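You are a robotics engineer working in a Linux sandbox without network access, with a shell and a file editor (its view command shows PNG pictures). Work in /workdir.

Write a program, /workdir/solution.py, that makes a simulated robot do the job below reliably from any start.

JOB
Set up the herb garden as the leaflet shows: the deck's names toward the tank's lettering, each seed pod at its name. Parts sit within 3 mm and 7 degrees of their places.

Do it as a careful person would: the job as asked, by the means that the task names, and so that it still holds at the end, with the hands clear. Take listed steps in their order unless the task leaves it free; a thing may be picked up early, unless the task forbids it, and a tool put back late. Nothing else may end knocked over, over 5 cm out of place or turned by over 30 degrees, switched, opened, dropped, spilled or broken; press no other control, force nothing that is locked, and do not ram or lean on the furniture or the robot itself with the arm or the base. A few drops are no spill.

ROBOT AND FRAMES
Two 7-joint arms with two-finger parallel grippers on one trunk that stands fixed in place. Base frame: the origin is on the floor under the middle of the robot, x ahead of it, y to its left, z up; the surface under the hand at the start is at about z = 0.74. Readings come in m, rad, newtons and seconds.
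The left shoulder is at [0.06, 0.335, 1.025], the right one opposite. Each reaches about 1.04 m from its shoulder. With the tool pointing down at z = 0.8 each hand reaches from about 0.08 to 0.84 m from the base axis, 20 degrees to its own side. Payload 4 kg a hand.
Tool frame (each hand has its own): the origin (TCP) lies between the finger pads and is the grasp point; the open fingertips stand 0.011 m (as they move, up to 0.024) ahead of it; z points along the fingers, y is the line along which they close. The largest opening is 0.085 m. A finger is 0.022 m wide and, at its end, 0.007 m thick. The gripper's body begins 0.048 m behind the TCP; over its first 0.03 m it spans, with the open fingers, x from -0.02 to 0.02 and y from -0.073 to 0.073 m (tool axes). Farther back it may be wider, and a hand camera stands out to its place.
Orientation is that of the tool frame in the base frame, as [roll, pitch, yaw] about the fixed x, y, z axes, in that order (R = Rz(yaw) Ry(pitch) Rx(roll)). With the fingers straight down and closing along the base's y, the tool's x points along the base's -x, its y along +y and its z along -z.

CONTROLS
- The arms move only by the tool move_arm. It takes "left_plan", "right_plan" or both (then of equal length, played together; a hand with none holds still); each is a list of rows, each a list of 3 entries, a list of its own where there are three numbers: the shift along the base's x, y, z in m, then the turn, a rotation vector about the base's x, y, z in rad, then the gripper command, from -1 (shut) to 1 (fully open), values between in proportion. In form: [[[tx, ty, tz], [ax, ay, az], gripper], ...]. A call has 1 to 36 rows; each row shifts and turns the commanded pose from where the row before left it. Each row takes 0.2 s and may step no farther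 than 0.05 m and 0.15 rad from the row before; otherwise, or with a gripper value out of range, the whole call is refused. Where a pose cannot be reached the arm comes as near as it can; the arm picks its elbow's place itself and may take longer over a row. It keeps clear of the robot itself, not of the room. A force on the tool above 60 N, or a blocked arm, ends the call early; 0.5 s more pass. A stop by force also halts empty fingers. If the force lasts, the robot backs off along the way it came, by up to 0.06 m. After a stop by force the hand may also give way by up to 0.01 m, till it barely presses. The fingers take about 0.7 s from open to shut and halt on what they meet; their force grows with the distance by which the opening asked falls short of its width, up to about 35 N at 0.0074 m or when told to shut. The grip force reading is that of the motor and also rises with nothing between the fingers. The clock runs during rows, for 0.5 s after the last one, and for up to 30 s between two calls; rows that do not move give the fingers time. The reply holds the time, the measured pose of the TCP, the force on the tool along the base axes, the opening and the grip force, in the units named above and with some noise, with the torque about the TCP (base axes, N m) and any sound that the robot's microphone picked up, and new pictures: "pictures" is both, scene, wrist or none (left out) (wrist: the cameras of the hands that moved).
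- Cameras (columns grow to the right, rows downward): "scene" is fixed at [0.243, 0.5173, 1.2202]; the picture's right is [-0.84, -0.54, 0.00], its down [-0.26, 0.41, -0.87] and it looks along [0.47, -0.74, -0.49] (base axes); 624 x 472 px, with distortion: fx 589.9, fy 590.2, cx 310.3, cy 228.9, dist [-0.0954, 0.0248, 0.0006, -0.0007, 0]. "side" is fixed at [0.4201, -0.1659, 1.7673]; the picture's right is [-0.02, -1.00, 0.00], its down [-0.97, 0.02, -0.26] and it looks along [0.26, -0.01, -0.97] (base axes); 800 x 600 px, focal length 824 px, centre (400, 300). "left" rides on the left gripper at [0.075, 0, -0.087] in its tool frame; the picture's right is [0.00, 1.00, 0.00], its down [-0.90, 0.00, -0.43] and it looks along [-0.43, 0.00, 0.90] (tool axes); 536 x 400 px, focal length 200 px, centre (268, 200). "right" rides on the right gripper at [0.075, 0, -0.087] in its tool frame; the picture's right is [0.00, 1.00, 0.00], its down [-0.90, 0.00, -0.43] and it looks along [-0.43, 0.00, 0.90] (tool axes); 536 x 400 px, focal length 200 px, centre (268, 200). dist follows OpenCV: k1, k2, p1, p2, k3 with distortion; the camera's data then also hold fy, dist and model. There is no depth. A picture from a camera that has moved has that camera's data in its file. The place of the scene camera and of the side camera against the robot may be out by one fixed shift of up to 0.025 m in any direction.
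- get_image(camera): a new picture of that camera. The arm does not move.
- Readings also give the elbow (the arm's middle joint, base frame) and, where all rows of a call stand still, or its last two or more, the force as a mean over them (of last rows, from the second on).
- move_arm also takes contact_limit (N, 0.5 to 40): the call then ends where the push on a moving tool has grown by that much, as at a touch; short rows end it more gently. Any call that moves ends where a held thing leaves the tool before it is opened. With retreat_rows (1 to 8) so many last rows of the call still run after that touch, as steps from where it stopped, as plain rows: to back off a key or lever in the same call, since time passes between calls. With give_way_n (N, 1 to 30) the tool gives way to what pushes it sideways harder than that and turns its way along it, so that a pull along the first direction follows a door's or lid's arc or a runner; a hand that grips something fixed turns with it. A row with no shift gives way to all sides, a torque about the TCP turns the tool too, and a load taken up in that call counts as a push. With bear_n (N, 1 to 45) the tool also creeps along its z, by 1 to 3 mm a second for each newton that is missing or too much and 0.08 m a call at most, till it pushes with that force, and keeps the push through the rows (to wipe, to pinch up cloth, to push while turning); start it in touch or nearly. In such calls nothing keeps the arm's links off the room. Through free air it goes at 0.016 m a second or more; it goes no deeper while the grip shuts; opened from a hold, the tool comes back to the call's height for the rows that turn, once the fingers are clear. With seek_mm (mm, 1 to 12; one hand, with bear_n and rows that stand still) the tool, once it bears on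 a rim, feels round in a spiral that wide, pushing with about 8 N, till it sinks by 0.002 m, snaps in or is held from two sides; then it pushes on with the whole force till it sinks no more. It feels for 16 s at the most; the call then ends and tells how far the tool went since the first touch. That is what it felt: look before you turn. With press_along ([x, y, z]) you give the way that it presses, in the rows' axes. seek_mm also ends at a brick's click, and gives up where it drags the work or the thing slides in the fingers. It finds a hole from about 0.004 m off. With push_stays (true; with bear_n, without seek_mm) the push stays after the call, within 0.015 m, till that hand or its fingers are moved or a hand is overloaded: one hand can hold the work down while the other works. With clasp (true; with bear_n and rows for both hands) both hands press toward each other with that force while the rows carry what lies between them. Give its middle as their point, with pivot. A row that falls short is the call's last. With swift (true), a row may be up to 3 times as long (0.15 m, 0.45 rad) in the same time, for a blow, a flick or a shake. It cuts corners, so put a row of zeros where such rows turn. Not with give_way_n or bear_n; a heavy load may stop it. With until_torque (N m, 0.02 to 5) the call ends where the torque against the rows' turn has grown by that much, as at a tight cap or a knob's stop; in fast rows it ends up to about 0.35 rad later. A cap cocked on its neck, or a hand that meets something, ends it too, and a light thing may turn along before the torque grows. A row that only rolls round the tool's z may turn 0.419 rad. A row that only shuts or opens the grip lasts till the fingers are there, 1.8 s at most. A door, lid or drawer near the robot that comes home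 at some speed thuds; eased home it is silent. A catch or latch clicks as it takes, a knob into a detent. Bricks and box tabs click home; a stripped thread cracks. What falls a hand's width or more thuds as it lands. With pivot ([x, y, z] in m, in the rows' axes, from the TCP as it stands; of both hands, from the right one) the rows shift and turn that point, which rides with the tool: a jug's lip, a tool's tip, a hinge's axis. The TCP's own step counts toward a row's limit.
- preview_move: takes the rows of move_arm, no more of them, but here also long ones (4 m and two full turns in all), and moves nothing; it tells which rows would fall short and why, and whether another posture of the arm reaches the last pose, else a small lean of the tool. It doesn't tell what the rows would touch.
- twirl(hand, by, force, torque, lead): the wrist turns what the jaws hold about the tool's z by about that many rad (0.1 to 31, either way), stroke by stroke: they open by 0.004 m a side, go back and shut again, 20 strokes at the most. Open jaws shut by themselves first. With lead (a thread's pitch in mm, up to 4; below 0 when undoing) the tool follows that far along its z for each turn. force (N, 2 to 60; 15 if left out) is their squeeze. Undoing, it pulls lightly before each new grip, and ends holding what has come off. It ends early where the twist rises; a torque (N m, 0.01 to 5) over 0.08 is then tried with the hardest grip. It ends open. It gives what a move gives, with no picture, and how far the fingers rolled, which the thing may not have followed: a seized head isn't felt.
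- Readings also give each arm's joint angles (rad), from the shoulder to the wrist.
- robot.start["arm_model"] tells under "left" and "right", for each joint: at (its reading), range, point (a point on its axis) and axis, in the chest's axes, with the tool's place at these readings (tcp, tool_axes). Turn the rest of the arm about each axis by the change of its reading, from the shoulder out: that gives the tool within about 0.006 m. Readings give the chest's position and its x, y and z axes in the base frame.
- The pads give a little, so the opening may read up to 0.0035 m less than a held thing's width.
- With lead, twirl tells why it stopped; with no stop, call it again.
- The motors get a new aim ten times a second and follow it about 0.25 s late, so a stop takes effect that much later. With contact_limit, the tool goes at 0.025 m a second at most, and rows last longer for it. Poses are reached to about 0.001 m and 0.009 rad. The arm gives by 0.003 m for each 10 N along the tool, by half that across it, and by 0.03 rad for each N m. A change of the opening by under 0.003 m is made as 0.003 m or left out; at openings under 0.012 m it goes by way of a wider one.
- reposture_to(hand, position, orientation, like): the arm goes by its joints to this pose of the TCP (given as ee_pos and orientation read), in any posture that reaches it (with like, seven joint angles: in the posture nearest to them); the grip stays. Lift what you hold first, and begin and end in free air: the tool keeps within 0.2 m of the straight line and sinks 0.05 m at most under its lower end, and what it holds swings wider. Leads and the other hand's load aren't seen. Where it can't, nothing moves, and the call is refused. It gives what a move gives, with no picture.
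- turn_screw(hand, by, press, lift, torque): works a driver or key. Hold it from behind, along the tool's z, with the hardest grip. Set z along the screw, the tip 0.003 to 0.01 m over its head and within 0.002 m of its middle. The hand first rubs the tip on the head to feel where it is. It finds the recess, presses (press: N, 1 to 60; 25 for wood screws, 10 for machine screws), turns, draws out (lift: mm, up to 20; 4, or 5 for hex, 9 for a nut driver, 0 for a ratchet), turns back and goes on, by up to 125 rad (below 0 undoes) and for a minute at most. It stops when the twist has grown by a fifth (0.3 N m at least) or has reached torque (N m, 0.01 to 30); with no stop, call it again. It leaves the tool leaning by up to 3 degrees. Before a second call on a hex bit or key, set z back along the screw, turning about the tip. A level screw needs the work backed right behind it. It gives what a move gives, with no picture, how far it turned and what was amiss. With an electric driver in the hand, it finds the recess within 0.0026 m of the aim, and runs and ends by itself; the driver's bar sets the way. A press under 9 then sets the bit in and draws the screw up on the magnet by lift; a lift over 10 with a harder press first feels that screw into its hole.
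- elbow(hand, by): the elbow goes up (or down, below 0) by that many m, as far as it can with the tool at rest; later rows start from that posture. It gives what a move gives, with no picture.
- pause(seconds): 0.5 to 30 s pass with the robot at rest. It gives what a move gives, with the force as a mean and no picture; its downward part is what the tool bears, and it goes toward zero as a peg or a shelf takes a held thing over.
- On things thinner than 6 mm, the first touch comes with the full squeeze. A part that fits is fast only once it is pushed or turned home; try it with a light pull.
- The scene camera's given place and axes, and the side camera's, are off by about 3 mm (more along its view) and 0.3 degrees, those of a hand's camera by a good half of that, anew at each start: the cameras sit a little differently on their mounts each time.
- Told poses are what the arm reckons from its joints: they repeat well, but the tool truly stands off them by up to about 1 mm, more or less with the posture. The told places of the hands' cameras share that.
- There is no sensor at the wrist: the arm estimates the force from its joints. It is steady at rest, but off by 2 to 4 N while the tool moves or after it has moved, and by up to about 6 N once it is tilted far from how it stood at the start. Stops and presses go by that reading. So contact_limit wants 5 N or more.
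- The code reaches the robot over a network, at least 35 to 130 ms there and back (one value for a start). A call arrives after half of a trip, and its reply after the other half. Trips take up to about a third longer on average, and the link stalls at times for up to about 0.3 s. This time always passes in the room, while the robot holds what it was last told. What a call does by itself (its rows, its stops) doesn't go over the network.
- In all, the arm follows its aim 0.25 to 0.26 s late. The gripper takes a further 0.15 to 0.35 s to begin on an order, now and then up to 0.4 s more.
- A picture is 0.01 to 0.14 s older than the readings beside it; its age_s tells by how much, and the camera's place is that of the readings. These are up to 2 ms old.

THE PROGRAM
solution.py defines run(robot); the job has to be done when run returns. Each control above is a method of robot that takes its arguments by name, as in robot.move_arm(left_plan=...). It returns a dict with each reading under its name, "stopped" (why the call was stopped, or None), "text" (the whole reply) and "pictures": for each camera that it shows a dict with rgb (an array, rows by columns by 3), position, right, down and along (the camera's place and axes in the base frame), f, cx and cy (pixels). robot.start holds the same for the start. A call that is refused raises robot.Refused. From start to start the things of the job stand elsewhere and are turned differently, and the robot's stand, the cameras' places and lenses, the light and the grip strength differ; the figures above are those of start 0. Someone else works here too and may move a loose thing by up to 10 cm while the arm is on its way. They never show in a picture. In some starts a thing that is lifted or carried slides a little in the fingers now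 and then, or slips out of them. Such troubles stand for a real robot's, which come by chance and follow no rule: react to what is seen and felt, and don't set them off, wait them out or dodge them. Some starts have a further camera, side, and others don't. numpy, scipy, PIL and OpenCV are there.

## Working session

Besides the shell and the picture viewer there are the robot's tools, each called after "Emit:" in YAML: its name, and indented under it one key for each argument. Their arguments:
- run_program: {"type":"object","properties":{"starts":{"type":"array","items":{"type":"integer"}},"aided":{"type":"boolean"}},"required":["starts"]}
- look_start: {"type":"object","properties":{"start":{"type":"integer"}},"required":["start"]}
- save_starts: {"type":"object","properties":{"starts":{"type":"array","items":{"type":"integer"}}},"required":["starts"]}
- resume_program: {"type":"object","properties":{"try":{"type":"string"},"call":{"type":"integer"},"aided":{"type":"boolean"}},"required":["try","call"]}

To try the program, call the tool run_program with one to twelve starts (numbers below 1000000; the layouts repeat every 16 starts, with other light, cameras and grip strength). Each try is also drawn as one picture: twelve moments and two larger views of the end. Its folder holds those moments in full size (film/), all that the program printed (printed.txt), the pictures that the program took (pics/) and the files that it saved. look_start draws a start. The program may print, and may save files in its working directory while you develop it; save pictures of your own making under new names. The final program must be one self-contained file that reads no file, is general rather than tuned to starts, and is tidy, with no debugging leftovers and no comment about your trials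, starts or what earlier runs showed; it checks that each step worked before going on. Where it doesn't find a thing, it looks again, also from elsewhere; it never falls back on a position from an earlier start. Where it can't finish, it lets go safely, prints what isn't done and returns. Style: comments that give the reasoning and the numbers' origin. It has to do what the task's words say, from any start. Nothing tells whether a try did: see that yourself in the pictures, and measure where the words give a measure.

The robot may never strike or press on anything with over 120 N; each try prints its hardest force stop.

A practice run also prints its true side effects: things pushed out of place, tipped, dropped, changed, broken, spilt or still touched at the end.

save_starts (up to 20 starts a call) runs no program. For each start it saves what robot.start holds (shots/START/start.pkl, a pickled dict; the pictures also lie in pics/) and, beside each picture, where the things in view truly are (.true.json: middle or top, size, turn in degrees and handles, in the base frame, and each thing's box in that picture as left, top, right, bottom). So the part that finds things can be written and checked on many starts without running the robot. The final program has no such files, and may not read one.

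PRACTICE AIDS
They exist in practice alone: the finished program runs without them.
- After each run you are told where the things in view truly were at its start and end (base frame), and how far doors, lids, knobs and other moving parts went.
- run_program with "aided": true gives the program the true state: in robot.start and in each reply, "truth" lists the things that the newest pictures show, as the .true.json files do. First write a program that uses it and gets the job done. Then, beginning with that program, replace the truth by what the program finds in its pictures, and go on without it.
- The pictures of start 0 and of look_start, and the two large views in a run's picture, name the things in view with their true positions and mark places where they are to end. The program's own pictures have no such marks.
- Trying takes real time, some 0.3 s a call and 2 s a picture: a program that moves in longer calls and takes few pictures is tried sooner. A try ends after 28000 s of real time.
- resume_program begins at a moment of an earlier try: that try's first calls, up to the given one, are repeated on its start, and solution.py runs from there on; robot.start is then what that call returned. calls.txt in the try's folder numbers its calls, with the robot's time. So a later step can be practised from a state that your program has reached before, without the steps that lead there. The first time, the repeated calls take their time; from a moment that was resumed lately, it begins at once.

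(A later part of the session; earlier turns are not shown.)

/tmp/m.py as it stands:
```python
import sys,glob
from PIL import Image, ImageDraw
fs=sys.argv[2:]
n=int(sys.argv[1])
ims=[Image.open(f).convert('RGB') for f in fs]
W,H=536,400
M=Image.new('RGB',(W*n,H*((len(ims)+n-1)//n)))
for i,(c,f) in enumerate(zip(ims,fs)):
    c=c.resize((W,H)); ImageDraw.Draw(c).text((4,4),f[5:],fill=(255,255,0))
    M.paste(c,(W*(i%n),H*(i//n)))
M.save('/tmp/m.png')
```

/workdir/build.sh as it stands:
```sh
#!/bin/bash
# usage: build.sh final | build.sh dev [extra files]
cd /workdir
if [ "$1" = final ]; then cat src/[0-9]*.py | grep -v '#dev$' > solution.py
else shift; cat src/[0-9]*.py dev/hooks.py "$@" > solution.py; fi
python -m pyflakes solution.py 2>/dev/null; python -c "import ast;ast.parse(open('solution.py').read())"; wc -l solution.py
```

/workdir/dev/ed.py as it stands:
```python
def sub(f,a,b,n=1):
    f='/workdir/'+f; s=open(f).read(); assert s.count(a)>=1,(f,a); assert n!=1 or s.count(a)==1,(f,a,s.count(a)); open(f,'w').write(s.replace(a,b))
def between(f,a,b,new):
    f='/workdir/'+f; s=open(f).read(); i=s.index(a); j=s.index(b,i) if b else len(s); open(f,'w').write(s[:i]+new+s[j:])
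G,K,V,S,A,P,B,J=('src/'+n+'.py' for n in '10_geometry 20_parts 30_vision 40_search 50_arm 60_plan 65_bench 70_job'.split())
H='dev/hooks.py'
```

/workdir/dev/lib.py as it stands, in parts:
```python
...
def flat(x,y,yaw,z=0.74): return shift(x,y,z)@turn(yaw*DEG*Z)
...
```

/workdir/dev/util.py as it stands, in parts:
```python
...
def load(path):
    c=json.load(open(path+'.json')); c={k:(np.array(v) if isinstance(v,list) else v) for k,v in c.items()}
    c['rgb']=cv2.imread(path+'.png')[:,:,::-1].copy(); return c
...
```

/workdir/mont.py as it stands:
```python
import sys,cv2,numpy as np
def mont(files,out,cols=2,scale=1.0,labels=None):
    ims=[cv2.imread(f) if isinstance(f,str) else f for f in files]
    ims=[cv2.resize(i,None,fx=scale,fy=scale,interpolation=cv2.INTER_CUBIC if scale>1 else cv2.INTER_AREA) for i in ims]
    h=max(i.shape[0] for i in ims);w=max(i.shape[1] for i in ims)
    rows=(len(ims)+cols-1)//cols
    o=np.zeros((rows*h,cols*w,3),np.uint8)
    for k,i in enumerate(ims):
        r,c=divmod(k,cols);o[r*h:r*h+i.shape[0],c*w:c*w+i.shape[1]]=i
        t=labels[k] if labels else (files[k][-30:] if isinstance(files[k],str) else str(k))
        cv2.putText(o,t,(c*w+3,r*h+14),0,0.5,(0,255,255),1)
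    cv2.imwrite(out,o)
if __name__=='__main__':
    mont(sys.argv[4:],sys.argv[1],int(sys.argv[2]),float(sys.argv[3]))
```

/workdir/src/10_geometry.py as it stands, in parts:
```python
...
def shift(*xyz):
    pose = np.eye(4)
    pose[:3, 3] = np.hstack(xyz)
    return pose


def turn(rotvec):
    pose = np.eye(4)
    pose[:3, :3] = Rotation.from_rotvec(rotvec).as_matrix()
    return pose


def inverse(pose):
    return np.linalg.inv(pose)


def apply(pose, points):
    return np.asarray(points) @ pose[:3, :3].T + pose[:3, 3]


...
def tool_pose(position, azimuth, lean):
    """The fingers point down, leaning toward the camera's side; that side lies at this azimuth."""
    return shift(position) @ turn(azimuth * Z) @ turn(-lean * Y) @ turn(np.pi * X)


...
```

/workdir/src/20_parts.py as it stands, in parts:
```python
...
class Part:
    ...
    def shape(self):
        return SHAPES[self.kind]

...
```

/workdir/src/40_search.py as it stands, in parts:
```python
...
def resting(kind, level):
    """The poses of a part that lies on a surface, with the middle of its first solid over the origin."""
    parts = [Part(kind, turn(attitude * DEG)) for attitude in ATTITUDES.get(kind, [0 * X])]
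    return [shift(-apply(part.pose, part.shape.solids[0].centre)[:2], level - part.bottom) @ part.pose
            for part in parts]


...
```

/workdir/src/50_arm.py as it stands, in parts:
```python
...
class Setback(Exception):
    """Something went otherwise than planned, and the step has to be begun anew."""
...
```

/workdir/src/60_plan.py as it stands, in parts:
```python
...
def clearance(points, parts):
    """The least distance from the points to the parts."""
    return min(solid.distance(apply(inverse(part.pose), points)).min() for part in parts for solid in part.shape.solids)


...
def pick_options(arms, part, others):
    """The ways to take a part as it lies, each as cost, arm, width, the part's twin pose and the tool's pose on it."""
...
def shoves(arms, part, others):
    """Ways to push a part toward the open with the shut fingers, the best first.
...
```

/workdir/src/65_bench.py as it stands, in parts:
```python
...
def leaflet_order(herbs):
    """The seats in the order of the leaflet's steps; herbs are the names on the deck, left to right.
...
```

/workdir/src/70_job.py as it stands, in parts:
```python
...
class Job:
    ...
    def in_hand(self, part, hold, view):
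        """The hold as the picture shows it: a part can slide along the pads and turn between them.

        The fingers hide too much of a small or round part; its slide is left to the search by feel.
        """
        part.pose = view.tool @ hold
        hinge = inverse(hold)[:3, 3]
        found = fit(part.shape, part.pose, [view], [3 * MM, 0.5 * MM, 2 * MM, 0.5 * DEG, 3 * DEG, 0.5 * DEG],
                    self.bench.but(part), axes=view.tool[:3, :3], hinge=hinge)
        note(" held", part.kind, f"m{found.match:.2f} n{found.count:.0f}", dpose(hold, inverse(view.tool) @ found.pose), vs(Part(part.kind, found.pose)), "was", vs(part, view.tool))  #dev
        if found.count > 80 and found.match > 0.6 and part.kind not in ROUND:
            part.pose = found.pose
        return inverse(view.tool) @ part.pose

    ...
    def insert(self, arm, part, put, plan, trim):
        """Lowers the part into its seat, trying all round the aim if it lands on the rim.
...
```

Emit:
resume_program:
  try: "037_start526"
  call: 486
  aided: true

```text
start 526: the program ran to its end; ended at 682 s after 2 calls; force stops 0; side effects: hg post is still touched; picture: runs/039_start526/film.png
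truly, at the start (base frame, m): garden tank middle [0.717, -0.129, 0.77], turned -80.0 degrees; water pump middle [0.529, 0.023, 0.763], turned -56.0 degrees; planting deck middle [0.542, -0.167, 0.754], turned -93.0 degrees; grow basket middle [0.604, 0.054, 0.759], turned -81.0 degrees; basil pod middle [0.458, -0.387, 0.764], turned -62.0 degrees; grow dome middle [0.615, -0.35, 0.758], turned -83.0 degrees; grow basket middle [0.598, 0.131, 0.759], turned -96.0 degrees; dill pod middle [0.441, -0.269, 0.764], turned -105.0 degrees; grow dome middle [0.597, -0.46, 0.758], turned -78.0 degrees; grow basket middle [0.667, 0.088, 0.759], turned -69.0 degrees; chive pod middle [0.519, -0.34, 0.764], turned -96.0 degrees; grow dome middle [0.723, -0.34, 0.758], turned -79.0 degrees; grow basket middle [0.754, 0.151, 0.759], turned -86.0 degrees; thyme pod middle [0.53, -0.42, 0.764], turned -91.0 degrees; grow dome middle [0.674, -0.459, 0.758], turned -92.0 degrees; lamp post middle [0.528, 0.147, 0.747], turned 15.0 degrees
truly, at the end (base frame, m): garden tank middle [0.717, -0.129, 0.77], turned -80.0 degrees; water pump middle [0.704, -0.131, 0.767], turned -80.0 degrees; planting deck middle [0.704, -0.131, 0.807], turned -80.0 degrees; grow basket middle [0.726, -0.226, 0.795], turned -100.0 degrees; basil pod middle [0.692, -0.035, 0.804], turned -36.0 degrees; grow dome middle [0.716, -0.169, 0.822], turned -58.0 degrees; grow basket middle [0.716, -0.169, 0.795], turned -88.0 degrees; dill pod middle [0.702, -0.091, 0.804], turned -98.0 degrees; grow dome middle [0.727, -0.226, 0.822], turned -53.0 degrees; grow basket middle [0.702, -0.091, 0.795], turned -30.0 degrees; chive pod middle [0.716, -0.17, 0.804], turned -85.0 degrees; grow dome middle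 [0.693, -0.034, 0.822], turned -70.0 degrees; grow basket middle [0.693, -0.034, 0.795], turned -107.0 degrees; thyme pod middle [0.726, -0.227, 0.804], turned -66.0 degrees; grow dome middle [0.702, -0.091, 0.822], turned -52.0 degrees; lamp post middle [0.77, -0.119, 0.88], turned -80.0 degrees
77], 'yaw': -80.0, 'tilt': 0, 'foot_top_z': [0.74, 0.8]}
    {'name': 'planting deck', 'centre': [0.704, -0.131, 0.807], 'yaw': -80.0, 'tilt': 0, 'foot_top_z': [0.793, 0.822]}
    {'name': 'lamp post', 'centre': [0.769, -0.119, 0.881], 'yaw': -80.0, 'tilt': 0, 'foot_top_z': [0.801, 0.961]}
t 680.1 pos [0.7478, -0.1221, 0.8912] ori [3.135, 0.909, -2.971] F [-2.2, -1.3, -1.1] T [0.42, -0.42, -0.02] None
    {'name': 'garden tank', 'centre': [0.717, -0.129, 0.77], 'yaw': -80.0, 'tilt': 0, 'foot_top_z': [0.74, 0.8]}
    {'name': 'planting deck', 'centre': [0.704, -0.131, 0.807], 'yaw': -80.0, 'tilt': 0, 'foot_top_z': [0.793, 0.822]}
    {'name': 'lamp post', 'centre': [0.769, -0.119, 0.88], 'yaw': -80.0, 'tilt': 0, 'foot_top_z': [0.8, 0.961]}
t 682.0 pos [0.7486, -0.1226, 0.8906] ori [3.138, 0.916, -2.969] F [-1.5, -1.3, 0.8] T [0.39, -0.29, 0.02] stopped in row 6 (left hand): the force on the tool changed by as much as was asked; the commanded pose now lies on the row's line, as far along as the tool got
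    {'name': 'garden tank', 'centre': [0.717, -0.129, 0.77], 'yaw': -80.0, 'tilt': 0, 'foot_top_z': [0.74, 0.8]}
    {'name': 'planting deck', 'centre': [0.704, -0.131, 0.807], 'yaw': -80.0, 'tilt': 0, 'foot_top_z': [0.793, 0.822]}
    {'name': 'lamp post', 'centre': [0.77, -0.119, 0.88], 'yaw': -80.0, 'tilt': 0, 'foot_top_z': [0.8, 0.96]}
garden tank [0.717, -0.129, 0.77]
water pump [0.704, -0.131, 0.767]
planting deck [0.704, -0.131, 0.807]
grow basket [0.726, -0.226, 0.795]
basil pod [0.692, -0.035, 0.804]
grow dome [0.716, -0.169, 0.822]
grow basket [0.716, -0.169, 0.795]
dill pod [0.702, -0.091, 0.804]
grow dome [0.727, -0.226, 0.822]
grow basket [0.702, -0.091, 0.795]
chive pod [0.716, -0.17, 0.804]
grow dome [0.693, -0.034, 0.822]
grow basket [0.693, -0.034, 0.795]
thyme pod [0.726, -0.227, 0.804]
grow dome [0.702, -0.091, 0.822]
lamp post [0.769, -0.119, 0.881]
```

```bash
cd /workdir; sed -n 510,570p runs/037_start526/calls.txt | awk '{printf "%s:%s ", $1,$2}'; cat > solution.py <<'E'
import numpy as np
def show(r):
    print('t',r['time_s'],'pos',r['left_ee_pos'],'ori',r['left_orientation'],'F',r['left_wrist_force'],bool(r.get('stopped')),[(t['centre'],t['yaw'],t['tilt']) for t in r.get('truth') or [] if 'post' in t['name']])
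def run(robot):
    show(robot.start)
    z=[[0,0,0],[0,0,0],-1]
    show(robot.move_arm(left_plan=[z],pictures='both'))
E
```

```text
510:705.3 511:706.2 512:707.0 513:708.9 514:710.1 515:711.1 516:711.9 517:712.7 518:713.7 519:714.5 520:716.5 521:717.5 522:718.3 523:719.2 524:720.0 525:720.8 526:721.6 527:723.4 528:724.4 529:725.3 530:726.1 531:727.0 532:727.8 533:728.6 534:730.4 535:731.4 536:732.1 537:732.9 538:733.7 539:734.5 540:735.3 541:737.3 542:738.3 543:739.2 544:740.0 545:740.8 546:741.6 547:742.5 548:744.3 549:748.9 550:756.7 551:763.0 552:764.2 553:766.1 554:766.3 555:769.7 556:770.5 557:770.6 558:774.0 559:774.8 560:774.9 561:778.2 562:779.0 563:781.0 564:784.1 565:785.0 566:790.5 567:791.3 568:792.1 569:792.9 570:793.7 
```

Emit:
resume_program:
  try: "037_start526"
  call: 496
  aided: true

```text
start 526: the program ran to its end; ended at 692 s after 1 calls; force stops 0; side effects: hg post is still touched; picture: runs/040_start526/film.png
truly, at the start (base frame, m): garden tank middle [0.717, -0.129, 0.77], turned -80.0 degrees; water pump middle [0.529, 0.023, 0.763], turned -56.0 degrees; planting deck middle [0.542, -0.167, 0.754], turned -93.0 degrees; grow basket middle [0.604, 0.054, 0.759], turned -81.0 degrees; basil pod middle [0.458, -0.387, 0.764], turned -62.0 degrees; grow dome middle [0.615, -0.35, 0.758], turned -83.0 degrees; grow basket middle [0.598, 0.131, 0.759], turned -96.0 degrees; dill pod middle [0.441, -0.269, 0.764], turned -105.0 degrees; grow dome middle [0.597, -0.46, 0.758], turned -78.0 degrees; grow basket middle [0.667, 0.088, 0.759], turned -69.0 degrees; chive pod middle [0.519, -0.34, 0.764], turned -96.0 degrees; grow dome middle [0.723, -0.34, 0.758], turned -79.0 degrees; grow basket middle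 [0.754, 0.151, 0.759], turned -86.0 degrees; thyme pod middle [0.53, -0.42, 0.764], turned -91.0 degrees; grow dome middle [0.674, -0.459, 0.758], turned -92.0 degrees; lamp post middle [0.528, 0.147, 0.747], turned 15.0 degrees
truly, at the end (base frame, m): garden tank middle [0.717, -0.129, 0.77], turned -80.0 degrees; planting deck middle [0.704, -0.131, 0.807], turned -80.0 degrees; grow basket middle [0.726, -0.226, 0.795], turned -100.0 degrees; basil pod middle [0.692, -0.035, 0.804], turned -36.0 degrees; grow dome middle [0.716, -0.169, 0.822], turned -58.0 degrees; grow basket middle [0.716, -0.169, 0.795], turned -88.0 degrees; dill pod middle [0.702, -0.091, 0.804], turned -98.0 degrees; grow dome middle [0.727, -0.226, 0.822], turned -53.0 degrees; grow basket middle [0.702, -0.091, 0.795], turned -30.0 degrees; chive pod middle [0.716, -0.17, 0.804], turned -85.0 degrees; grow dome middle [0.693, -0.034, 0.822], turned -70.0 degrees; grow basket middle [0.693, -0.034, 0.795], turned -107.0 degrees; thyme pod middle [0.726, -0.227, 0.804], turned -66.0 degrees; grow dome middle [0.702, -0.091, 0.822], turned -52.0 degrees; lamp post middle [0.769, -0.118, 0.88], turned -80.0 degrees; grow lamp middle [0.577, -0.564, 0.754], turned 175.0 degrees
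t 690.9 pos [0.7483, -0.1218, 0.8906] ori [3.138, 0.904, -2.974] F [-3.1, -1.2, 0.9] True [([0.769, -0.118, 0.88], -80.0, 1)]
t 691.7 pos [0.7477, -0.1216, 0.8906] ori [3.138, 0.906, -2.974] F [-2.3, -1.5, 0.2] False [([0.769, -0.118, 0.88], -80.0, 1)]
```

```bash
cd /workdir; python3 - <<'E'
import sys; sys.path.insert(0,'dev')
from ed import *
sub(J,'''        if found.count > 80 and found.match > 0.6 and part.kind not in ROUND:
''','''        if part.kind == "hood" and found.refuted:       # held by its sleeve, the lamp can swing down on the domes
            raise Setback("it has swung round in the fingers")
        if found.count > 80 and found.match > 0.6 and part.kind not in ROUND:
''')
E
./build.sh dev
```

```text
1880 solution.py
```

Emit:
run_program:
  starts: [526]
  aided: true

```text
start 526: the program ran to its end; ended at 554 s after 172 calls; force stops 0; side effects: none; picture: runs/041_start526/film.png
truly, at the start (base frame, m): garden tank middle [0.717, -0.129, 0.77], turned -80.0 degrees; water pump middle [0.529, 0.023, 0.763], turned -56.0 degrees; planting deck middle [0.542, -0.167, 0.754], turned -93.0 degrees; grow basket middle [0.604, 0.054, 0.759], turned -81.0 degrees; basil pod middle [0.458, -0.387, 0.764], turned -62.0 degrees; grow dome middle [0.615, -0.35, 0.758], turned -83.0 degrees; grow basket middle [0.598, 0.131, 0.759], turned -96.0 degrees; dill pod middle [0.441, -0.269, 0.764], turned -105.0 degrees; grow dome middle [0.597, -0.46, 0.758], turned -78.0 degrees; grow basket middle [0.667, 0.088, 0.759], turned -69.0 degrees; chive pod middle [0.519, -0.34, 0.764], turned -96.0 degrees; grow dome middle [0.723, -0.34, 0.758], turned -79.0 degrees; grow basket middle [0.754, 0.151, 0.759], turned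 -86.0 degrees; thyme pod middle [0.53, -0.42, 0.764], turned -91.0 degrees; grow dome middle [0.674, -0.459, 0.758], turned -92.0 degrees; lamp post middle [0.528, 0.147, 0.747], turned 15.0 degrees
truly, at the end (base frame, m): garden tank middle [0.717, -0.129, 0.77], turned -80.0 degrees; water pump middle [0.666, -0.051, 0.764], turned 147.0 degrees; planting deck middle [0.542, -0.167, 0.754], turned -93.0 degrees; grow basket middle [0.604, 0.054, 0.759], turned -81.0 degrees; basil pod middle [0.458, -0.387, 0.764], turned -62.0 degrees; grow dome middle [0.615, -0.35, 0.758], turned -83.0 degrees; grow basket middle [0.598, 0.131, 0.759], turned -96.0 degrees; dill pod middle [0.441, -0.269, 0.764], turned -105.0 degrees; grow dome middle [0.597, -0.46, 0.758], turned -78.0 degrees; grow basket middle [0.667, 0.088, 0.759], turned -69.0 degrees; chive pod middle [0.519, -0.34, 0.764], turned -96.0 degrees; grow dome middle [0.723, -0.34, 0.758], turned -79.0 degrees; grow basket middle [0.754, 0.151, 0.759], turned -86.0 degrees; thyme pod middle [0.53, -0.42, 0.764], turned -91.0 degrees; grow dome middle [0.674, -0.459, 0.758], turned -92.0 degrees; lamp post middle [0.528, 0.147, 0.747], turned 15.0 degrees
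eck, basket, basket, basket, basket, basil, dill, chive, thyme, dome, dome, dome, dome, post, hood
```

```bash
cd /workdir; grep -v '^$' runs/041_start526/printed.txt | cut -c1-210 | sed -n 22,120p
```

```text
== pump  right cost 0.8 az 32 lean 6 tw -21 st 0.561 -> az 10 lean 6 tw -23 st 0.645 96.4
  (v014) refit pump m0.76 n75 [ 1.6 -1.3 0. ][-0.  0.  2.3] <[ 1.2 -0.4 -0.5] yaw -56.0/-56 tilt 0.0/0 z 0.74>
  (v015) refit pump m0.85 n73 [ 0.1 -0.1 0. ][-0.  0.  0.3] <[ 1.2 -0.5 -0.5] yaw -55.8/-56 tilt 0.0/0 z 0.74>
 gap 0.0402 22.6
   ! right 115.1 stopped in row 7 (right hand): the held thing left the tool; the commanded pose is now the measured one []
The pump: it left the fingers.
 SETBACK <[-135.8  73.5  -1.5] yaw -55.8/-70 tilt 0.0/90 z 0.744>
  (v016)  (v017)  (v018) refit tank m0.96 n208 [-0. 0. -0.][-0. 0. -0.] <[ 0.1 -1. -0. ] yaw -79.8/-80 tilt 0.0/0 z 0.74>
 search tank m0.96 n208 seated <[ 0.1 -1. -0. ] yaw -79.8/-80 tilt 0.0/0 z 0.74>
 refit tank m0.96 n208 [ 0. 0. -0.][-0. 0. -0.] <[ 0.1 -1. -0. ] yaw -79.8/-80 tilt 0.0/0 z 0.74>
  home 0.13 free 0.27 False False
 search pump m0.75 n66  <[-0.6 -1.4 -0.2] yaw 40.7/147 tilt 90.0/90 z 0.744>
No way was found to take the pump to its place.
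  (v019)  (v020)  (v021) search pump m0.78 n68  <[-0. -1.6 -0.2] yaw -96.8/147 tilt 90.0/90 z 0.744>
No way was found to take the pump to its place.
  (v022)  (v023)  (v024) search pump m0.81 n68  <[-0.1 -1.4 -0.2] yaw -73.8/147 tilt 90.0/90 z 0.744>
No way was found to take the pump to its place.
  (v025)  (v026)  (v027) search pump m0.77 n68  <[-0.3 -1.4 -0.2] yaw -114.1/147 tilt 90.0/90 z 0.744>
No way was found to take the pump to its place.
  (v028)  (v029)  (v030) search pump m0.79 n68  <[-0.2 -1.4 -0.2] yaw -93.8/147 tilt 90.0/90 z 0.744>
No way was found to take the pump to its place.
  (v031)  (v032)  (v033) search pump m0.77 n69  <[-0.2 -1.4 -0.2] yaw -106.8/147 tilt 90.0/90 z 0.744>
No way was found to take the pump to its place.
  (v034)  (v035)  (v036) search pump m0.76 n69  <[-0.1 -1.4 -0.2] yaw -61.0/147 tilt 90.0/90 z 0.744>
No way was found to take the pump to its place.
  (v037)  (v038)  (v039) search pump m0.76 n69  <[-0.2 -1.2 -0.2] yaw -67.8/147 tilt 90.0/90 z 0.744>
No way was found to take the pump to its place.
  (v040)  (v041)  (v042) search pump m0.77 n69  <[-0.2 -1.2 -0.2] yaw -104.3/147 tilt 90.0/90 z 0.744>
No way was found to take the pump to its place.
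  (v043)  (v044)  (v045) search pump m0.77 n69  <[-0.1 -1.3 -0.2] yaw 170.6/147 tilt 90.0/90 z 0.744>
No way was found to take the pump to its place.
  (v046)  (v047)  (v048) search pump m0.78 n69  <[-0.3 -1.3 -0.2] yaw -85.1/147 tilt 90.0/90 z 0.744>
Not in place: pump, deck, basket, basket, basket, basket, basil, dill, chive, thyme, dome, dome, dome, dome, post, hood
```

View /workdir/runs/041_start526/film.png

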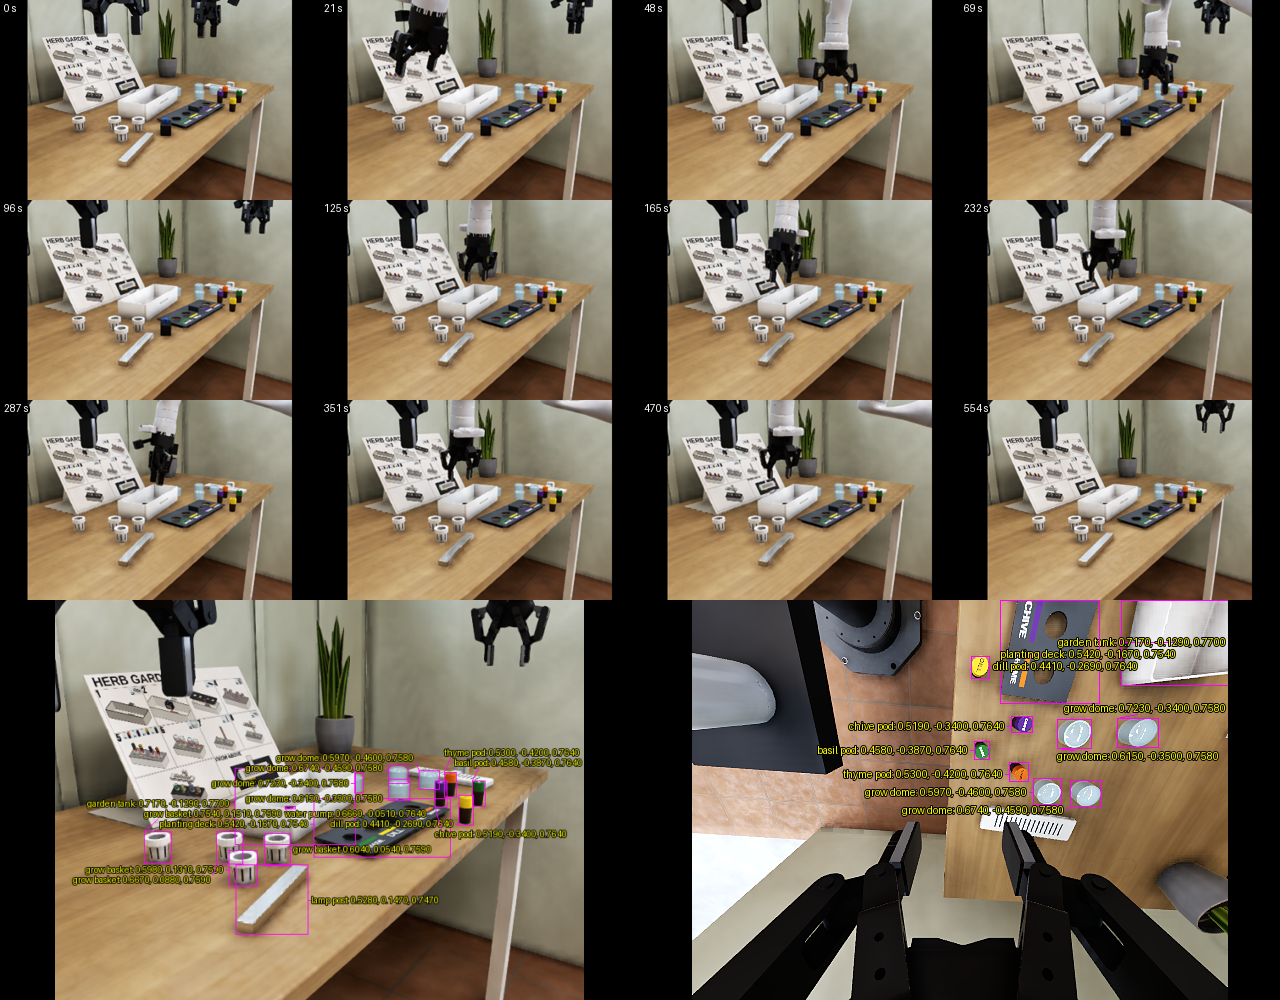

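```bash
cd /workdir/runs/041_start526; ls pics/*.png | sed -n 18,30p | xargs -n1 basename | tr '\n' ' '; python3 /tmp/m.py 3 $(ls pics/*.png | tail -3); cat ../../src/20_parts.py; ls ../../dev; cat ../../build.sh
```

```text
058_left.png 063_right.png 071_right.png 081_right.png 085_right.png 089_right.png 095_right.png 098_right.png 102_right.png 107_right.png 111_right.png 114_right.png 119_right.png 
# ---------------------------------------------------------------- the kit
# Sizes in mm, measured in close pictures of the parts. Each part's origin is the middle of its
# foot as it stands in the finished garden; x runs to the right as one reads the tank's lettering,
# y to the back, z up.

HERBS = {"basil": "green", "dill": "yellow", "chive": "purple", "thyme": "orange"}
HOLES = [(x, 6) for x in (-98, -40, 40, 98)]    # in the deck, for the baskets
BARS = [(x, -24) for x, _ in HOLES]     # a bar in the herb's colour goes with each name on the deck
SOCKET = (0, 69.2)      # for the post, behind the tank
PLATE = 11      # the deck's top face
SIDES = (-1, 1)

SHAPES = {
    "tank": Shape("white",      # floor, socket, walls, and the low frame that takes the pump
                  [Box(270, 110, (0, 4)), Box(32, 24, (0, 60), "white", SOCKET),
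                   *(Box(270, 3, (0, 60), None, (0, side * 53.5)) for side in SIDES),
                   *(Box(3, 110, (0, 60), None, (side * 133.5, 0)) for side in SIDES),
                   *(Box(46.8, 2.4, (4, 11.5), "darker", (0, side * 17.2)) for side in SIDES),
                   *(Box(2.4, 36.8, (4, 11.5), "darker", (side * 22.2, 0)) for side in SIDES)],
                  [patch((*SOCKET, 58.5), (22, 14), "darker")], [Box(270, 110, (0, 60), "white", corner=7)]),
    "pump": Shape("black", [Box(39.7, 30, (0, 34), "black", fillet=4), Lathe([(12, 34), (12, 45)], "blue")]),
    "deck": Shape("slate",      # plate, the lip that goes into the tank, handle
                  [Box(270, 110, (7, PLATE), "slate"), Box(262, 102, (0, 7)), Box(12, 40, (PLATE, 29))],
                  [join([patch((*bar, PLATE), (46.5, 8.5), "vivid") for bar in BARS]),
                   join([disc((*hole, PLATE), 31.2, "slate", -1) for hole in HOLES])]),
    "basket": Shape("white", [Lathe([(37.4, 28), (37.4, 38.2)]), Lathe([(25, 0), (30, 28)])],
                    [disc((0, 0, 38.2), 37.4, "paler"), disc((0, 0, 35.5), 24.3, "darker")]),
    **{herb: Shape(colour, [Lathe([(23, 29.7), (23, 47.8)], colour),
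                            Lathe([(18.3, 0), (20.8, 3), (20.8, 29.7)], "darker")]) for herb, colour in HERBS.items()},
    "dome": Shape("glass", [Lathe([(43.4, 0), (43.4, 28)]), Lathe([(12, 28), (12, 36.3)])],
                  [disc((0, 0, 28), 44, "paler")], [Lathe([(43.4, 0), (43.4, 28), (40, 31.3), (31, 34), (17, 36)])]),
    "post": Shape("metal", [Box(22, 14, (0, 160))],      # its sides mirror the table, so the upper face is used
                  [patch((0, 7 * side, 80), (160, 21.5), "metal", (Z, side * X)) for side in SIDES]
                  + [patch((11 * side, 0, 80), (13.5, 160), "metal", (side * Y, Z)) for side in SIDES]),
    "hood": Shape("white",      # the lamp with its 15 vents, its neck, and the sleeve that goes over the post
                  [Box(200.7, 54.3, (0, 16), "white", (0, -63), fillet=5),
                   Box(24, 26, (0, 15), "white", (0, -24)), Box(32, 23.7, (0, 27.5), "white")],
                  [join([patch((10 * k, -63, 16), (2.6, 30), "darker") for k in range(-7, 8)])]),
    "leaflet": Shape("white", [Box(420, 2, (0, 50)), Box(420, 2, (50, 297))]),     # A3; only an obstacle
}
KIT = {"tank": 1, "deck": 1, "hood": 1, "post": 1, "pump": 1, "basket": 4, "dome": 4, **dict.fromkeys(HERBS, 1)}
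ROUND = ("basket", "dome", *HERBS)
TALL = ("post", "hood")


@lru_cache
def symmetries(kind):
    """The turns that leave a part looking the same; a round one is taken in steps of 15 degrees."""
    count = 24 if kind in ROUND else 2 if kind in ("pump", "post") else 1
    turns = [turn(2 * np.pi * k / count * Z) for k in range(count)]
    end_over_end = shift(2 * SHAPES[kind].solids[0].centre) @ turn(np.pi * X)
    return turns + [end_over_end @ one for one in turns if kind == "post"]


def nearest_like(kind, target, pose):
    """Of the poses that look the same as the target, the one nearest to the given pose."""
    if kind in ROUND:
        return target @ turn(heading(target[:3, :3].T @ pose[:3, 0]) * Z)
    return min((target @ one for one in symmetries(kind)), key=lambda twin: angle_between(twin, pose))


@dataclass(eq=False)
class Part:
    kind: str
    pose: np.ndarray

    @property
    def shape(self):
        return SHAPES[self.kind]

    @property
    def middle(self):
        return apply(self.pose, self.shape.corners).mean(0)

    @property
    def top(self):
        return apply(self.pose, self.shape.corners)[:, 2].max()

    @property
    def bottom(self):
        return min(apply(self.pose, solid.edges.point)[:, 2].min() - solid.fillet for solid in self.shape.solids)


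# ---------------------------------------------------------------- the gripper
# A two-finger linkage gripper. The outer figures are those given with the job; the links were
# matched to the hand cameras' pictures.

OPEN = 0.085


def tip_reach(gap):
    """How far the fingertips stand ahead of the TCP: they swing on a 57.5 mm link."""
    return np.sqrt(0.0575 ** 2 - (gap / 2 - 0.0057) ** 2) - 0.033


@lru_cache
def gripper_blocks(gap):
    """The gripper as convex blocks in the tool frame, each a list of its corners."""
    y, tip = gap / 2 / MM, tip_reach(gap) / MM
    # Each block is an outline in (y, z), mm, drawn out to a half width along x.
    halves = [(11, [(y, tip), (y + 7, tip), (y + 12, tip - 38), (y, tip - 38)]),
              (19.5, [(y + 2, tip - 41), (y + 8, tip - 38), (y + 14, tip - 44), (20, -81), (7, -75)]),
              (13.5, [(y + 7, tip - 39), (y + 29, tip - 46), (y + 32, tip - 52), (y + 7, tip - 52)]),
              (13.5, [(y + 32, tip - 50), (y + 20, tip - 50), (25, -85), (57 + 0.27 * y, -68 - 0.5 * y)]),
              (30, [(0, -61), (17, -61), (38, -90), (0, -90)]),
              (38, [(0, -80), (22, -80), (38, -142), (0, -142)])]
    return [np.array([(sx * width, side * py, pz) for sx in (-1, 1) for py, pz in outline]) * MM
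            for width, outline in halves for side in SIDES]

aid.py
ba.py
ba2.py
base.py
base2.py
base3.py
cases.py
col.py
drift.py
drop.py
e1.py
e2.py
e3.py
e4.py
e5.py
e6.py
e7.py
e8.py
e9.py
ed.py
endtruth.py
gmove.py
hooks.py
lib.py
offsets.py
only_prepare.py
postures.py
regress.py
twins.py
util.py
verbose.py
wall.py
#!/bin/bash
# usage: build.sh final | build.sh dev [extra files]
cd /workdir
if [ "$1" = final ]; then cat src/[0-9]*.py | grep -v '#dev$' > solution.py
else shift; cat src/[0-9]*.py dev/hooks.py "$@" > solution.py; fi
python -m pyflakes solution.py 2>/dev/null; python -c "import ast;ast.parse(open('solution.py').read())"; wc -l solution.py
```

View /tmp/m.png

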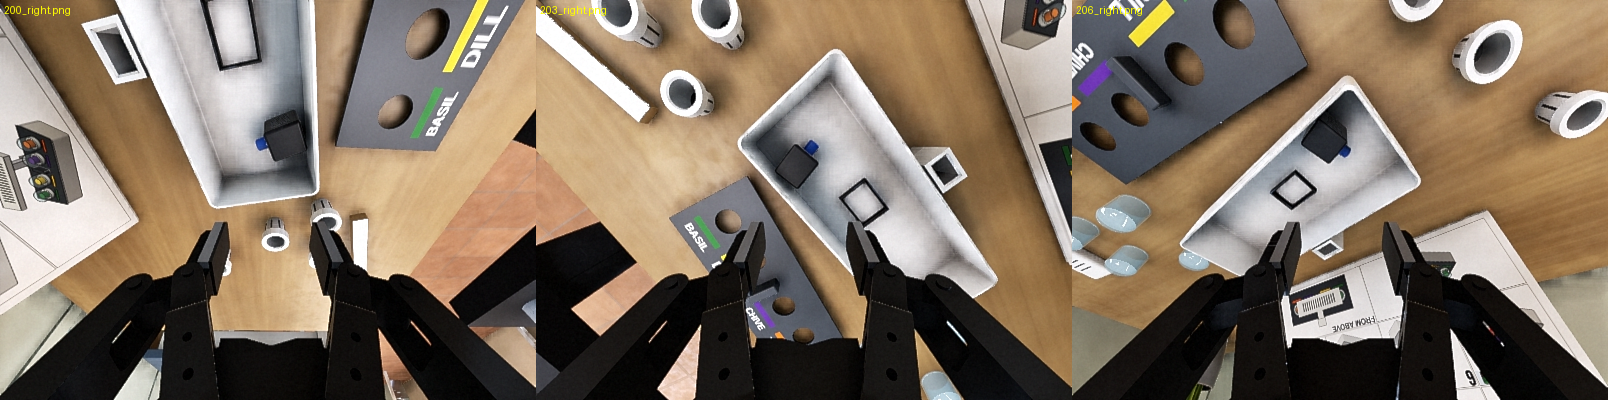

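```bash
cd /workdir; cat dev/lib.py; echo ------; cat dev/wall.py; echo ------; cat dev/drop.py; echo -----; cat dev/cases.py | head -50; sed -n 1,60p src/40_search.py
```

```text
import sys,glob,json,os,pickle
sys.path.insert(0,'/workdir/dev'); sys.path.insert(0,'/workdir')
for _f in sorted(glob.glob('/workdir/src/[0-9]*.py')): exec(compile(open(_f).read(),_f,'exec'),globals())
from util import load
from mont import mont
np.set_printoptions(precision=4, suppress=True, linewidth=170)
_CAM=np.array([[0,1,0],[-0.903,0,-0.4296],[-0.4296,0,0.903]])
def tool_of(c):
    A=unit(np.array([c[k] for k in('right','down','along')]))
    R=Rotation.from_matrix(A.T@np.linalg.inv(_CAM.T)).as_matrix()
    T=np.eye(4);T[:3,:3]=R;T[:3,3]=c['position']-R@np.array([0.0748,0,-0.0877]); return T
def lview(path,gap=0.0852,mount=np.eye(4)):
    c=load(path); v=View(c,gap,mount); v.path=path; return v
def flat(x,y,yaw,z=0.74): return shift(x,y,z)@turn(yaw*DEG*Z)
def desc(T):
    e=Rotation.from_matrix(T[:3,:3]).as_euler('xyz')/DEG
    return f"[{T[0,3]*1000:.1f} {T[1,3]*1000:.1f} {T[2,3]*1000:.1f}] rpy[{e[0]:.1f} {e[1]:.1f} {e[2]:.1f}]"
def draw(view,items,scale=4,pad=14,others=(),full=False,gamma=0.8):
    im=cv2.resize((255*(view.rgb[:,:,::-1]/255)**gamma).astype(np.uint8),None,fx=scale,fy=scale,interpolation=cv2.INTER_CUBIC)
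    allp=[]
    for shape,pose in items:
        for g in visible_edges(shape,pose,view,others):
            paint,P,O=g[:3]
            off,n,s=find_edges(view,paint,P,O,2); q=view.project(P); allp.append(q)
            for a,o,k in zip(q,off,s):
                cv2.circle(im,tuple(np.round((a+0.5)*scale-0.5).astype(int)),1,(0,255,0) if k>0.2 and abs(o)<1 else (0,0,255) if k>0.2 else (255,0,255),-1)
    if allp and not full:
        q=np.vstack(allp); lo=np.maximum(q.min(0)-pad,0).astype(int)*scale; hi=(q.max(0)+pad).astype(int)*scale
        im=im[lo[1]:hi[1],lo[0]:hi[0]]
    return im
def pload(f):
    d=pickle.load(open(f,'rb')); d['rgb']=cv2.imdecode(d['rgb'],1); return d
def pview(f,mount=np.eye(4)):
    d=pload(f); v=View(d,d['gap'],mount); v.d=d; v.path=os.path.basename(f); return v
_G={}
def gains_of(run,hand):
    if (run,hand) not in _G:
        f=f"/workdir/shots/{run.split('start')[1]}/start.pkl"
        _G[run,hand]=View(pickle.load(open(f,'rb'))['pictures'][hand],OPEN).balance()
    return _G[run,hand]
def survey_views(run,n=8):
    V=[rview(run,i) for i in range(n)]; M={}
    import re
    for h,t,e in re.findall(r'mount (\w+) \[(.*?) \| (.*?)\]',open(f'/workdir/runs/{run}/printed.txt').read()):
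        M[h]=shift(np.array(t.split(),float)*MM)@turn(np.array(e.split(),float)*DEG)
    for v in V: v.remount(M[v.d['hand']])
    return V
def rview(run,n):
    d=pload(f'/workdir/runs/{run}/v{n:03d}.pkl'); v=View(d,d['gap'],d['mount'],d['gains'] if 'gains' in d else gains_of(run,d['hand'])); v.d=d; v.path=f'v{n:03d}'
    v.parts=[Part(*p[:2]) for p in d['parts']]; return v
def crop(v,c=(268,230),r=(90,80),s=3):
    im=v.rgb[max(0,c[1]-r[1]):c[1]+r[1],max(0,c[0]-r[0]):c[0]+r[0],::-1]
    return cv2.resize((255*(im/255)**0.8).astype(np.uint8),None,fx=s,fy=s,interpolation=cv2.INTER_CUBIC)
------

def _wall_case(self, kind, att, where):
    bench=self.bench; tank=bench.seats[0].part
    part=max(bench.loose(kind),key=lambda p:-p.middle[0]) ; others=bench.but(part)
    leaf=next(p for p in bench.parts if p.kind=='leaflet')
    if where=='front': foot,n=apply(tank.pose,(0.06*DEV.setdefault('sg',1),-0.055,0)),-tank.pose[:3,1]; DEV['sg']*=-1
    if where=='leaflet': foot,n=apply(leaf.pose,(0.17,0,0)),unit(-leaf.pose[:3,1]*(X+Y))
    stop=None
    for d in (0.045,0.07,0.1,0.13):
        for flip in (0,180):
            pose=shift((foot+n*d)[:2],0)@turn((heading(n)+flip*DEG)*Z)@resting(kind,TABLE_Z)[att]
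            plan=self.feasible(part,pose,[])
            if plan: break
        if plan: break
    if not plan: note("WALL no plan",kind,where); return
    arm=plan.arm
    try:
        hold=self.pick(part,plan); self.set_down(part,plan,plan.goal@inverse(hold)); self.let_go(part,plan)
    except Setback as e:
        note("WALL setback",e); self.recover(part,plan,bench.seats[-1]) if False else self.let_go(part,plan)
    self.take_stock()
    dist=(part.middle-foot)@n; r=part.shape.solids[0].half[0]
    t=tool_pose(part.middle+n*0.04,heading(-n),(40 if where=='leaflet' else 25)*DEG)@shift(-tip_reach(0)*Z); t=lifted(t,TABLE_Z+4*MM-lowest(t,0))
    arm.opening=0; arm.move(*arm.route(arm.aim,t,bench.parts))
    end=shift(-n*(0.04+dist-2*r-0.008+(0.004 if where=='leaflet' else 0)))@t
    arm.feel(end,1.2*MM); arm.move(shift(n*0.02)@arm.aim,step=5*MM); arm.rise(bench.parts); arm.set_opening(OPEN)
    part.pose=shift(-n*(dist-r))@part.pose; bench.doubt(part); self.take_stock()
    for k in range(8):
        if part in bench.lost: note("WALL lost",kind); return
        others=bench.but(part); ok=any(pick_options(self.arms,part,others))
        note("WALL",kind,where,k,desc(part.pose),f"room {clearance(apply(part.pose,part.shape.points),others)*1000:.1f}","GRIP" if ok else "none",vs(part))
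        if ok:
            f=self.lay_aside(part,lambda s:s[2,2]>part.pose[2,2]-0.3,[])
            if f:
                plan=f[1]
                try:
                    hold=self.pick(part,plan); self.set_down(part,plan,plan.goal@inverse(hold)); self.let_go(part,plan); self.take_stock(); note("WALL freed",kind); return
                except Setback as e:
                    note("WALL setback",e); self.let_go(part,plan); self.take_stock(); continue
        self.shove(part); bench.doubt(part); self.take_stock()
def _asm(self):
    self.prepare()
    while self.empty_seats()[0].kind!='basket': self.install(self.empty_seats()[0])
    cases=[[('thyme',1,'front'),('dill',0,'front'),('dome',1,'front')],[('basket',1,'front'),('dome',1,'leaflet')]]
    for c in cases[int(self.left.robot.start['left_ee_pos'][0]>0.47)]:
        try: _wall_case(self,*c)
        except Setback as e: note("WALL aborted",e)
Job.assemble=_asm
------

DROP=dict(p=0.45,where='pick',kinds=None)
_pick=Job.pick
def _drop(arm,part,plan,h,tilt):
    note("DROP",part.kind,f"h {h*1000:.0f} tilt {tilt:.0f}")
    T=lifted(arm.aim,h)@turn(tilt*DEG*Y)
    if arm.stretch(T)>ARM_LENGTH: T=lifted(arm.aim,h)@turn(-tilt*DEG*Y)
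    arm.move(lifted(arm.aim,h),T)
    o=arm.opening; arm.set_opening(plan.width+12*MM); arm.set_opening(o)
    raise Setback("dropped by hook")
def _pick2(self,part,plan):
    hold=_pick(self,part,plan)
    rng=DEV.setdefault('rng',np.random.default_rng(int(abs(self.left.robot.start['left_ee_pos'][0])*1e5)))
    done=DEV.setdefault('dropped',set())
    if id(part) not in done and (not DROP['kinds'] or part.kind in DROP['kinds']):
        done.add(id(part))
        if DROP['where']=='pick' and rng.random()<DROP['p']:
            big=part.kind in('deck','hood','post')
            _drop(plan.arm,part,plan,rng.uniform(0.025,0.06),0 if big else rng.choice([-1,1])*rng.uniform(10,30))
    return hold
Job.pick=_pick2
-----
# collect (view, part, others, truth) cases from aided runs
from lib import *
import re
def tkind(t):
    n=t['name'].split(); return n[0] if n[1]=='pod' else 'hood' if t['name']=='grow lamp' else n[1]
def cases(runs,kind,pat='refit'):
    for run in runs:
        for l in open(f'/workdir/runs/{run}/printed.txt'):
            m=re.search(r'\(v(\d+)\) +'+pat+' '+kind+' ',l)
            if not m: continue
            v=rview(run,int(m[1])); P=v.parts+[Part(*p) for p in v.d['lost']]
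            part=min([p for p in P if p.kind==kind],key=lambda p:np.linalg.norm((p.middle-v.tool[:3,3])[:2]))
            T=[t for t in v.d['truth'] or [] if tkind(t)==kind]
            if not T: continue
            t=min(T,key=lambda t:np.linalg.norm(part.middle-t['centre']))
            if np.linalg.norm(part.middle-t['centre'])>0.01 and pat=='refit': continue
            v.name=f"{run}:{int(m[1])}:{kind}"
            yield v,part,[p for p in v.parts if p is not part],t
RUNS=sorted(os.path.basename(r) for r in glob.glob('/workdir/runs/01[23]_*'))
def mid(kind,pose):
    c=SHAPES[kind].corners; return apply(pose,(c.min(0)+c.max(0))/2)


# ---------------------------------------------------------------- finding parts

# The ways in which a part can lie on a flat surface, as turns in degrees; the usual one first.
# A basket on its side rests on its flange and its foot; the pump can rest on its spout and one edge.
ATTITUDES = {"post": [90 * X, 90 * Y], "pump": [0 * X, 90 * X, 90 * Y, 141 * Y], "basket": [0 * X, 78 * X, 180 * X],
             **dict.fromkeys(("dome", *HERBS), [0 * X, 90 * X, 180 * X]), "leaflet": [-29 * X]}


def resting(kind, level):
    """The poses of a part that lies on a surface, with the middle of its first solid over the origin."""
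    parts = [Part(kind, turn(attitude * DEG)) for attitude in ATTITUDES.get(kind, [0 * X])]
    return [shift(-apply(part.pose, part.shape.solids[0].centre)[:2], level - part.bottom) @ part.pose
            for part in parts]


def plan_view(views, paint, height):
    """A paint map of the table as from straight above, true for things at this height."""
    total, weight = 0, 1e-3
    for view in views:
        points = FIELD + height * Z
        pixels = view.project(points)
        sight = unit(points - view.eye)
        # Steep rays count most: they show little of a thing's sides.
        share = view.sample(view.free, pixels) * ramp(-sight[..., 2], 0.5, 1) ** 3
        total, weight = total + share * view.sample(view.paint(paint), pixels), weight + share
    return (total / weight).astype(np.float32)


def stamp(kind, pose):
    """A filter that answers 1 where the part's footprint is full of paint and a band of three cells round it bare."""
    solids = SHAPES[kind].solids[:1] if kind in (*HERBS, "leaflet") else SHAPES[kind].solids
    half = int(np.abs(apply(pose, SHAPES[kind].corners)[:, :2]).max() / CELL) + 5
    inside = np.zeros((2 * half + 1, 2 * half + 1), np.uint8)
    for solid in solids:
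        cells = np.round((apply(pose, solid.edges.point)[:, 1::-1] / CELL + half) * 16).astype(np.int32)
        cv2.fillConvexPoly(inside, cv2.convexHull(cells), 1, shift=4)
    square = np.ones((3, 3), np.uint8)
    around = cv2.dilate(inside, square, iterations=4) - cv2.dilate(inside, square)
    if kind == "basket" and abs(pose[2, 2]) > 0.9:      # its bore is dark
        cv2.circle(inside, (half, half), round(12 * MM / CELL), 0, -1)
        cv2.circle(around, (half, half), round(9 * MM / CELL), 2, -1)
    return (inside / inside.sum() - around / around.sum()).astype(np.float32)


def guesses(kind, rest, views, taken, most):
    """The places where the plan view looks most like the part, each as a list of the likeliest turns."""
    shape = SHAPES[kind]
    body = (shape.hulls + shape.solids)[0]
    top = apply(rest, body.edges.point)[:, 2].max()
    # Seen from above, a body shows mostly its top.
    paint = plan_view(views, shape.paint, 0.7 * top + 0.3 * apply(rest, body.centre)[2])
    round_from_above = kind in ROUND and abs(rest[2, 2]) > 0.9
    peaks, most_turns = [], 16 if shape.radius < 0.06 else 4    # a small footprint tells little of the turn
    for yaw in np.arange(0, 360, 360 if round_from_above else 7.5) * DEG:
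        score = cv2.filter2D(paint, -1, stamp(kind, turn(yaw * Z) @ rest), borderType=cv2.BORDER_CONSTANT)
        # The bar is low, since the fit to the edges decides.
        cells = np.argwhere((score > 0.15) & (score >= cv2.dilate(score, np.ones((7, 7), np.uint8))))
        peaks += [(score[i, j], FIELD[i, j], yaw) for i, j in cells]
```

```bash
cd /workdir; cat > dev/cover.py <<'E'
# how often does a fallen part leave the planner without any way?
from lib import *
def note(*a): pass
import types, collections, time
rb=types.SimpleNamespace(start=pickle.load(open('/workdir/shots/16/start.pkl','rb')))
ARMS=(Arm(rb,'right'),Arm(rb,'left'))
for a in ARMS: a.aim=tool_pose(a.rest,0,0)
def garden(rng,upto):
    tank=Part('tank',flat(rng.uniform(0.68,0.72),rng.uniform(-0.17,-0.12),-90+rng.uniform(-12,12)))
    seats=leaflet_order(list(HERBS)); seats[0].part=tank; parts=[tank]
    for s in seats[1:upto]: s.part=Part(s.kind,s.pose); parts.append(s.part)
    return seats,parts
def sample(rng,kind,upto,where):
    while True:
        seats,parts=garden(rng,upto); tank=parts[0]
        level={'tank':0.744,'deck':0.804,'table':0.74}[where]
        rests=resting(kind,level); k=rng.integers(len(rests))
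        box={'tank':(135,55),'deck':(130,50),'table':(185,105)}[where]
        xy=apply(tank.pose,np.array([rng.uniform(-1,1)*box[0],rng.uniform(-1,1)*box[1],0])*MM)[:2]
        p=Part(kind,shift(xy,0)@turn(rng.uniform(0,360)*DEG*Z)@rests[k])
        pts=apply(p.pose,p.shape.points); pts=pts[pts[:,2]>level+2*MM]
        if where=='table' and np.all(np.abs(apply(inverse(tank.pose),p.middle)[:2])<(0.135,0.055)): continue
        if clearance(pts,parts)>0.5*MM: return seats,parts,p,k
def cover(kind,upto,where,n=40,seed=0):
    rng=np.random.default_rng(seed); C=collections.defaultdict(collections.Counter); bad=[]
    for _ in range(n):
        seats,parts,p,k=sample(rng,kind,upto,where)
        r='grip' if any(pick_options(ARMS,p,parts)) else 'shove' if shoves(ARMS,p,parts) else 'NONE'
        C[k][r]+=1
        if r=='NONE': bad.append((k,(apply(inverse(parts[0].pose),p.middle)*1000).round()[:2].tolist()))
    print(kind,upto,where,{int(k):dict(v) for k,v in sorted(C.items())},flush=True)
    return bad
if __name__=='__main__':
    t=time.time()
    for a in sys.argv[1:]:
        kind,upto,where,n=a.split(':'); cover(kind,int(upto),where,int(n))
    print(time.time()-t)
E
cd dev; (python3 cover.py pump:1:tank:80 pump:1:table:30 basket:3:deck:30 basket:6:deck:30 > /tmp/c1.txt 2>&1 &  python3 cover.py dill:8:deck:40 dome:11:deck:30 dome:14:deck:30 dill:8:table:20 > /tmp/c2.txt 2>&1; wait); cat /tmp/c1.txt /tmp/c2.txt
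```

```text
pump 1 tank {0: {'NONE': 7, 'grip': 12}, 1: {'NONE': 16, 'grip': 2}, 2: {'grip': 6, 'NONE': 15}, 3: {'NONE': 12, 'grip': 10}}
pump 1 table {0: {'shove': 5, 'grip': 6, 'NONE': 2}, 1: {'grip': 2, 'shove': 2, 'NONE': 1}, 2: {'shove': 5}, 3: {'NONE': 1, 'shove': 4, 'grip': 2}}
basket 3 deck {0: {'grip': 13}, 1: {'grip': 6}, 2: {'grip': 11}}
basket 6 deck {0: {'grip': 20}, 1: {'grip': 5}, 2: {'grip': 5}}
502.38983130455017
dill 8 deck {0: {'grip': 15}, 1: {'NONE': 1, 'grip': 3}, 2: {'NONE': 3, 'grip': 18}}
dome 11 deck {0: {'grip': 23}, 1: {'grip': 3}, 2: {'grip': 4}}
dome 14 deck {0: {'grip': 17, 'NONE': 1}, 1: {'NONE': 1, 'grip': 6}, 2: {'grip': 5}}
dill 8 table {0: {'grip': 9, 'shove': 1, 'NONE': 1}, 1: {'NONE': 1, 'grip': 2, 'shove': 1}, 2: {'NONE': 4, 'grip': 1}}
406.56870436668396
```

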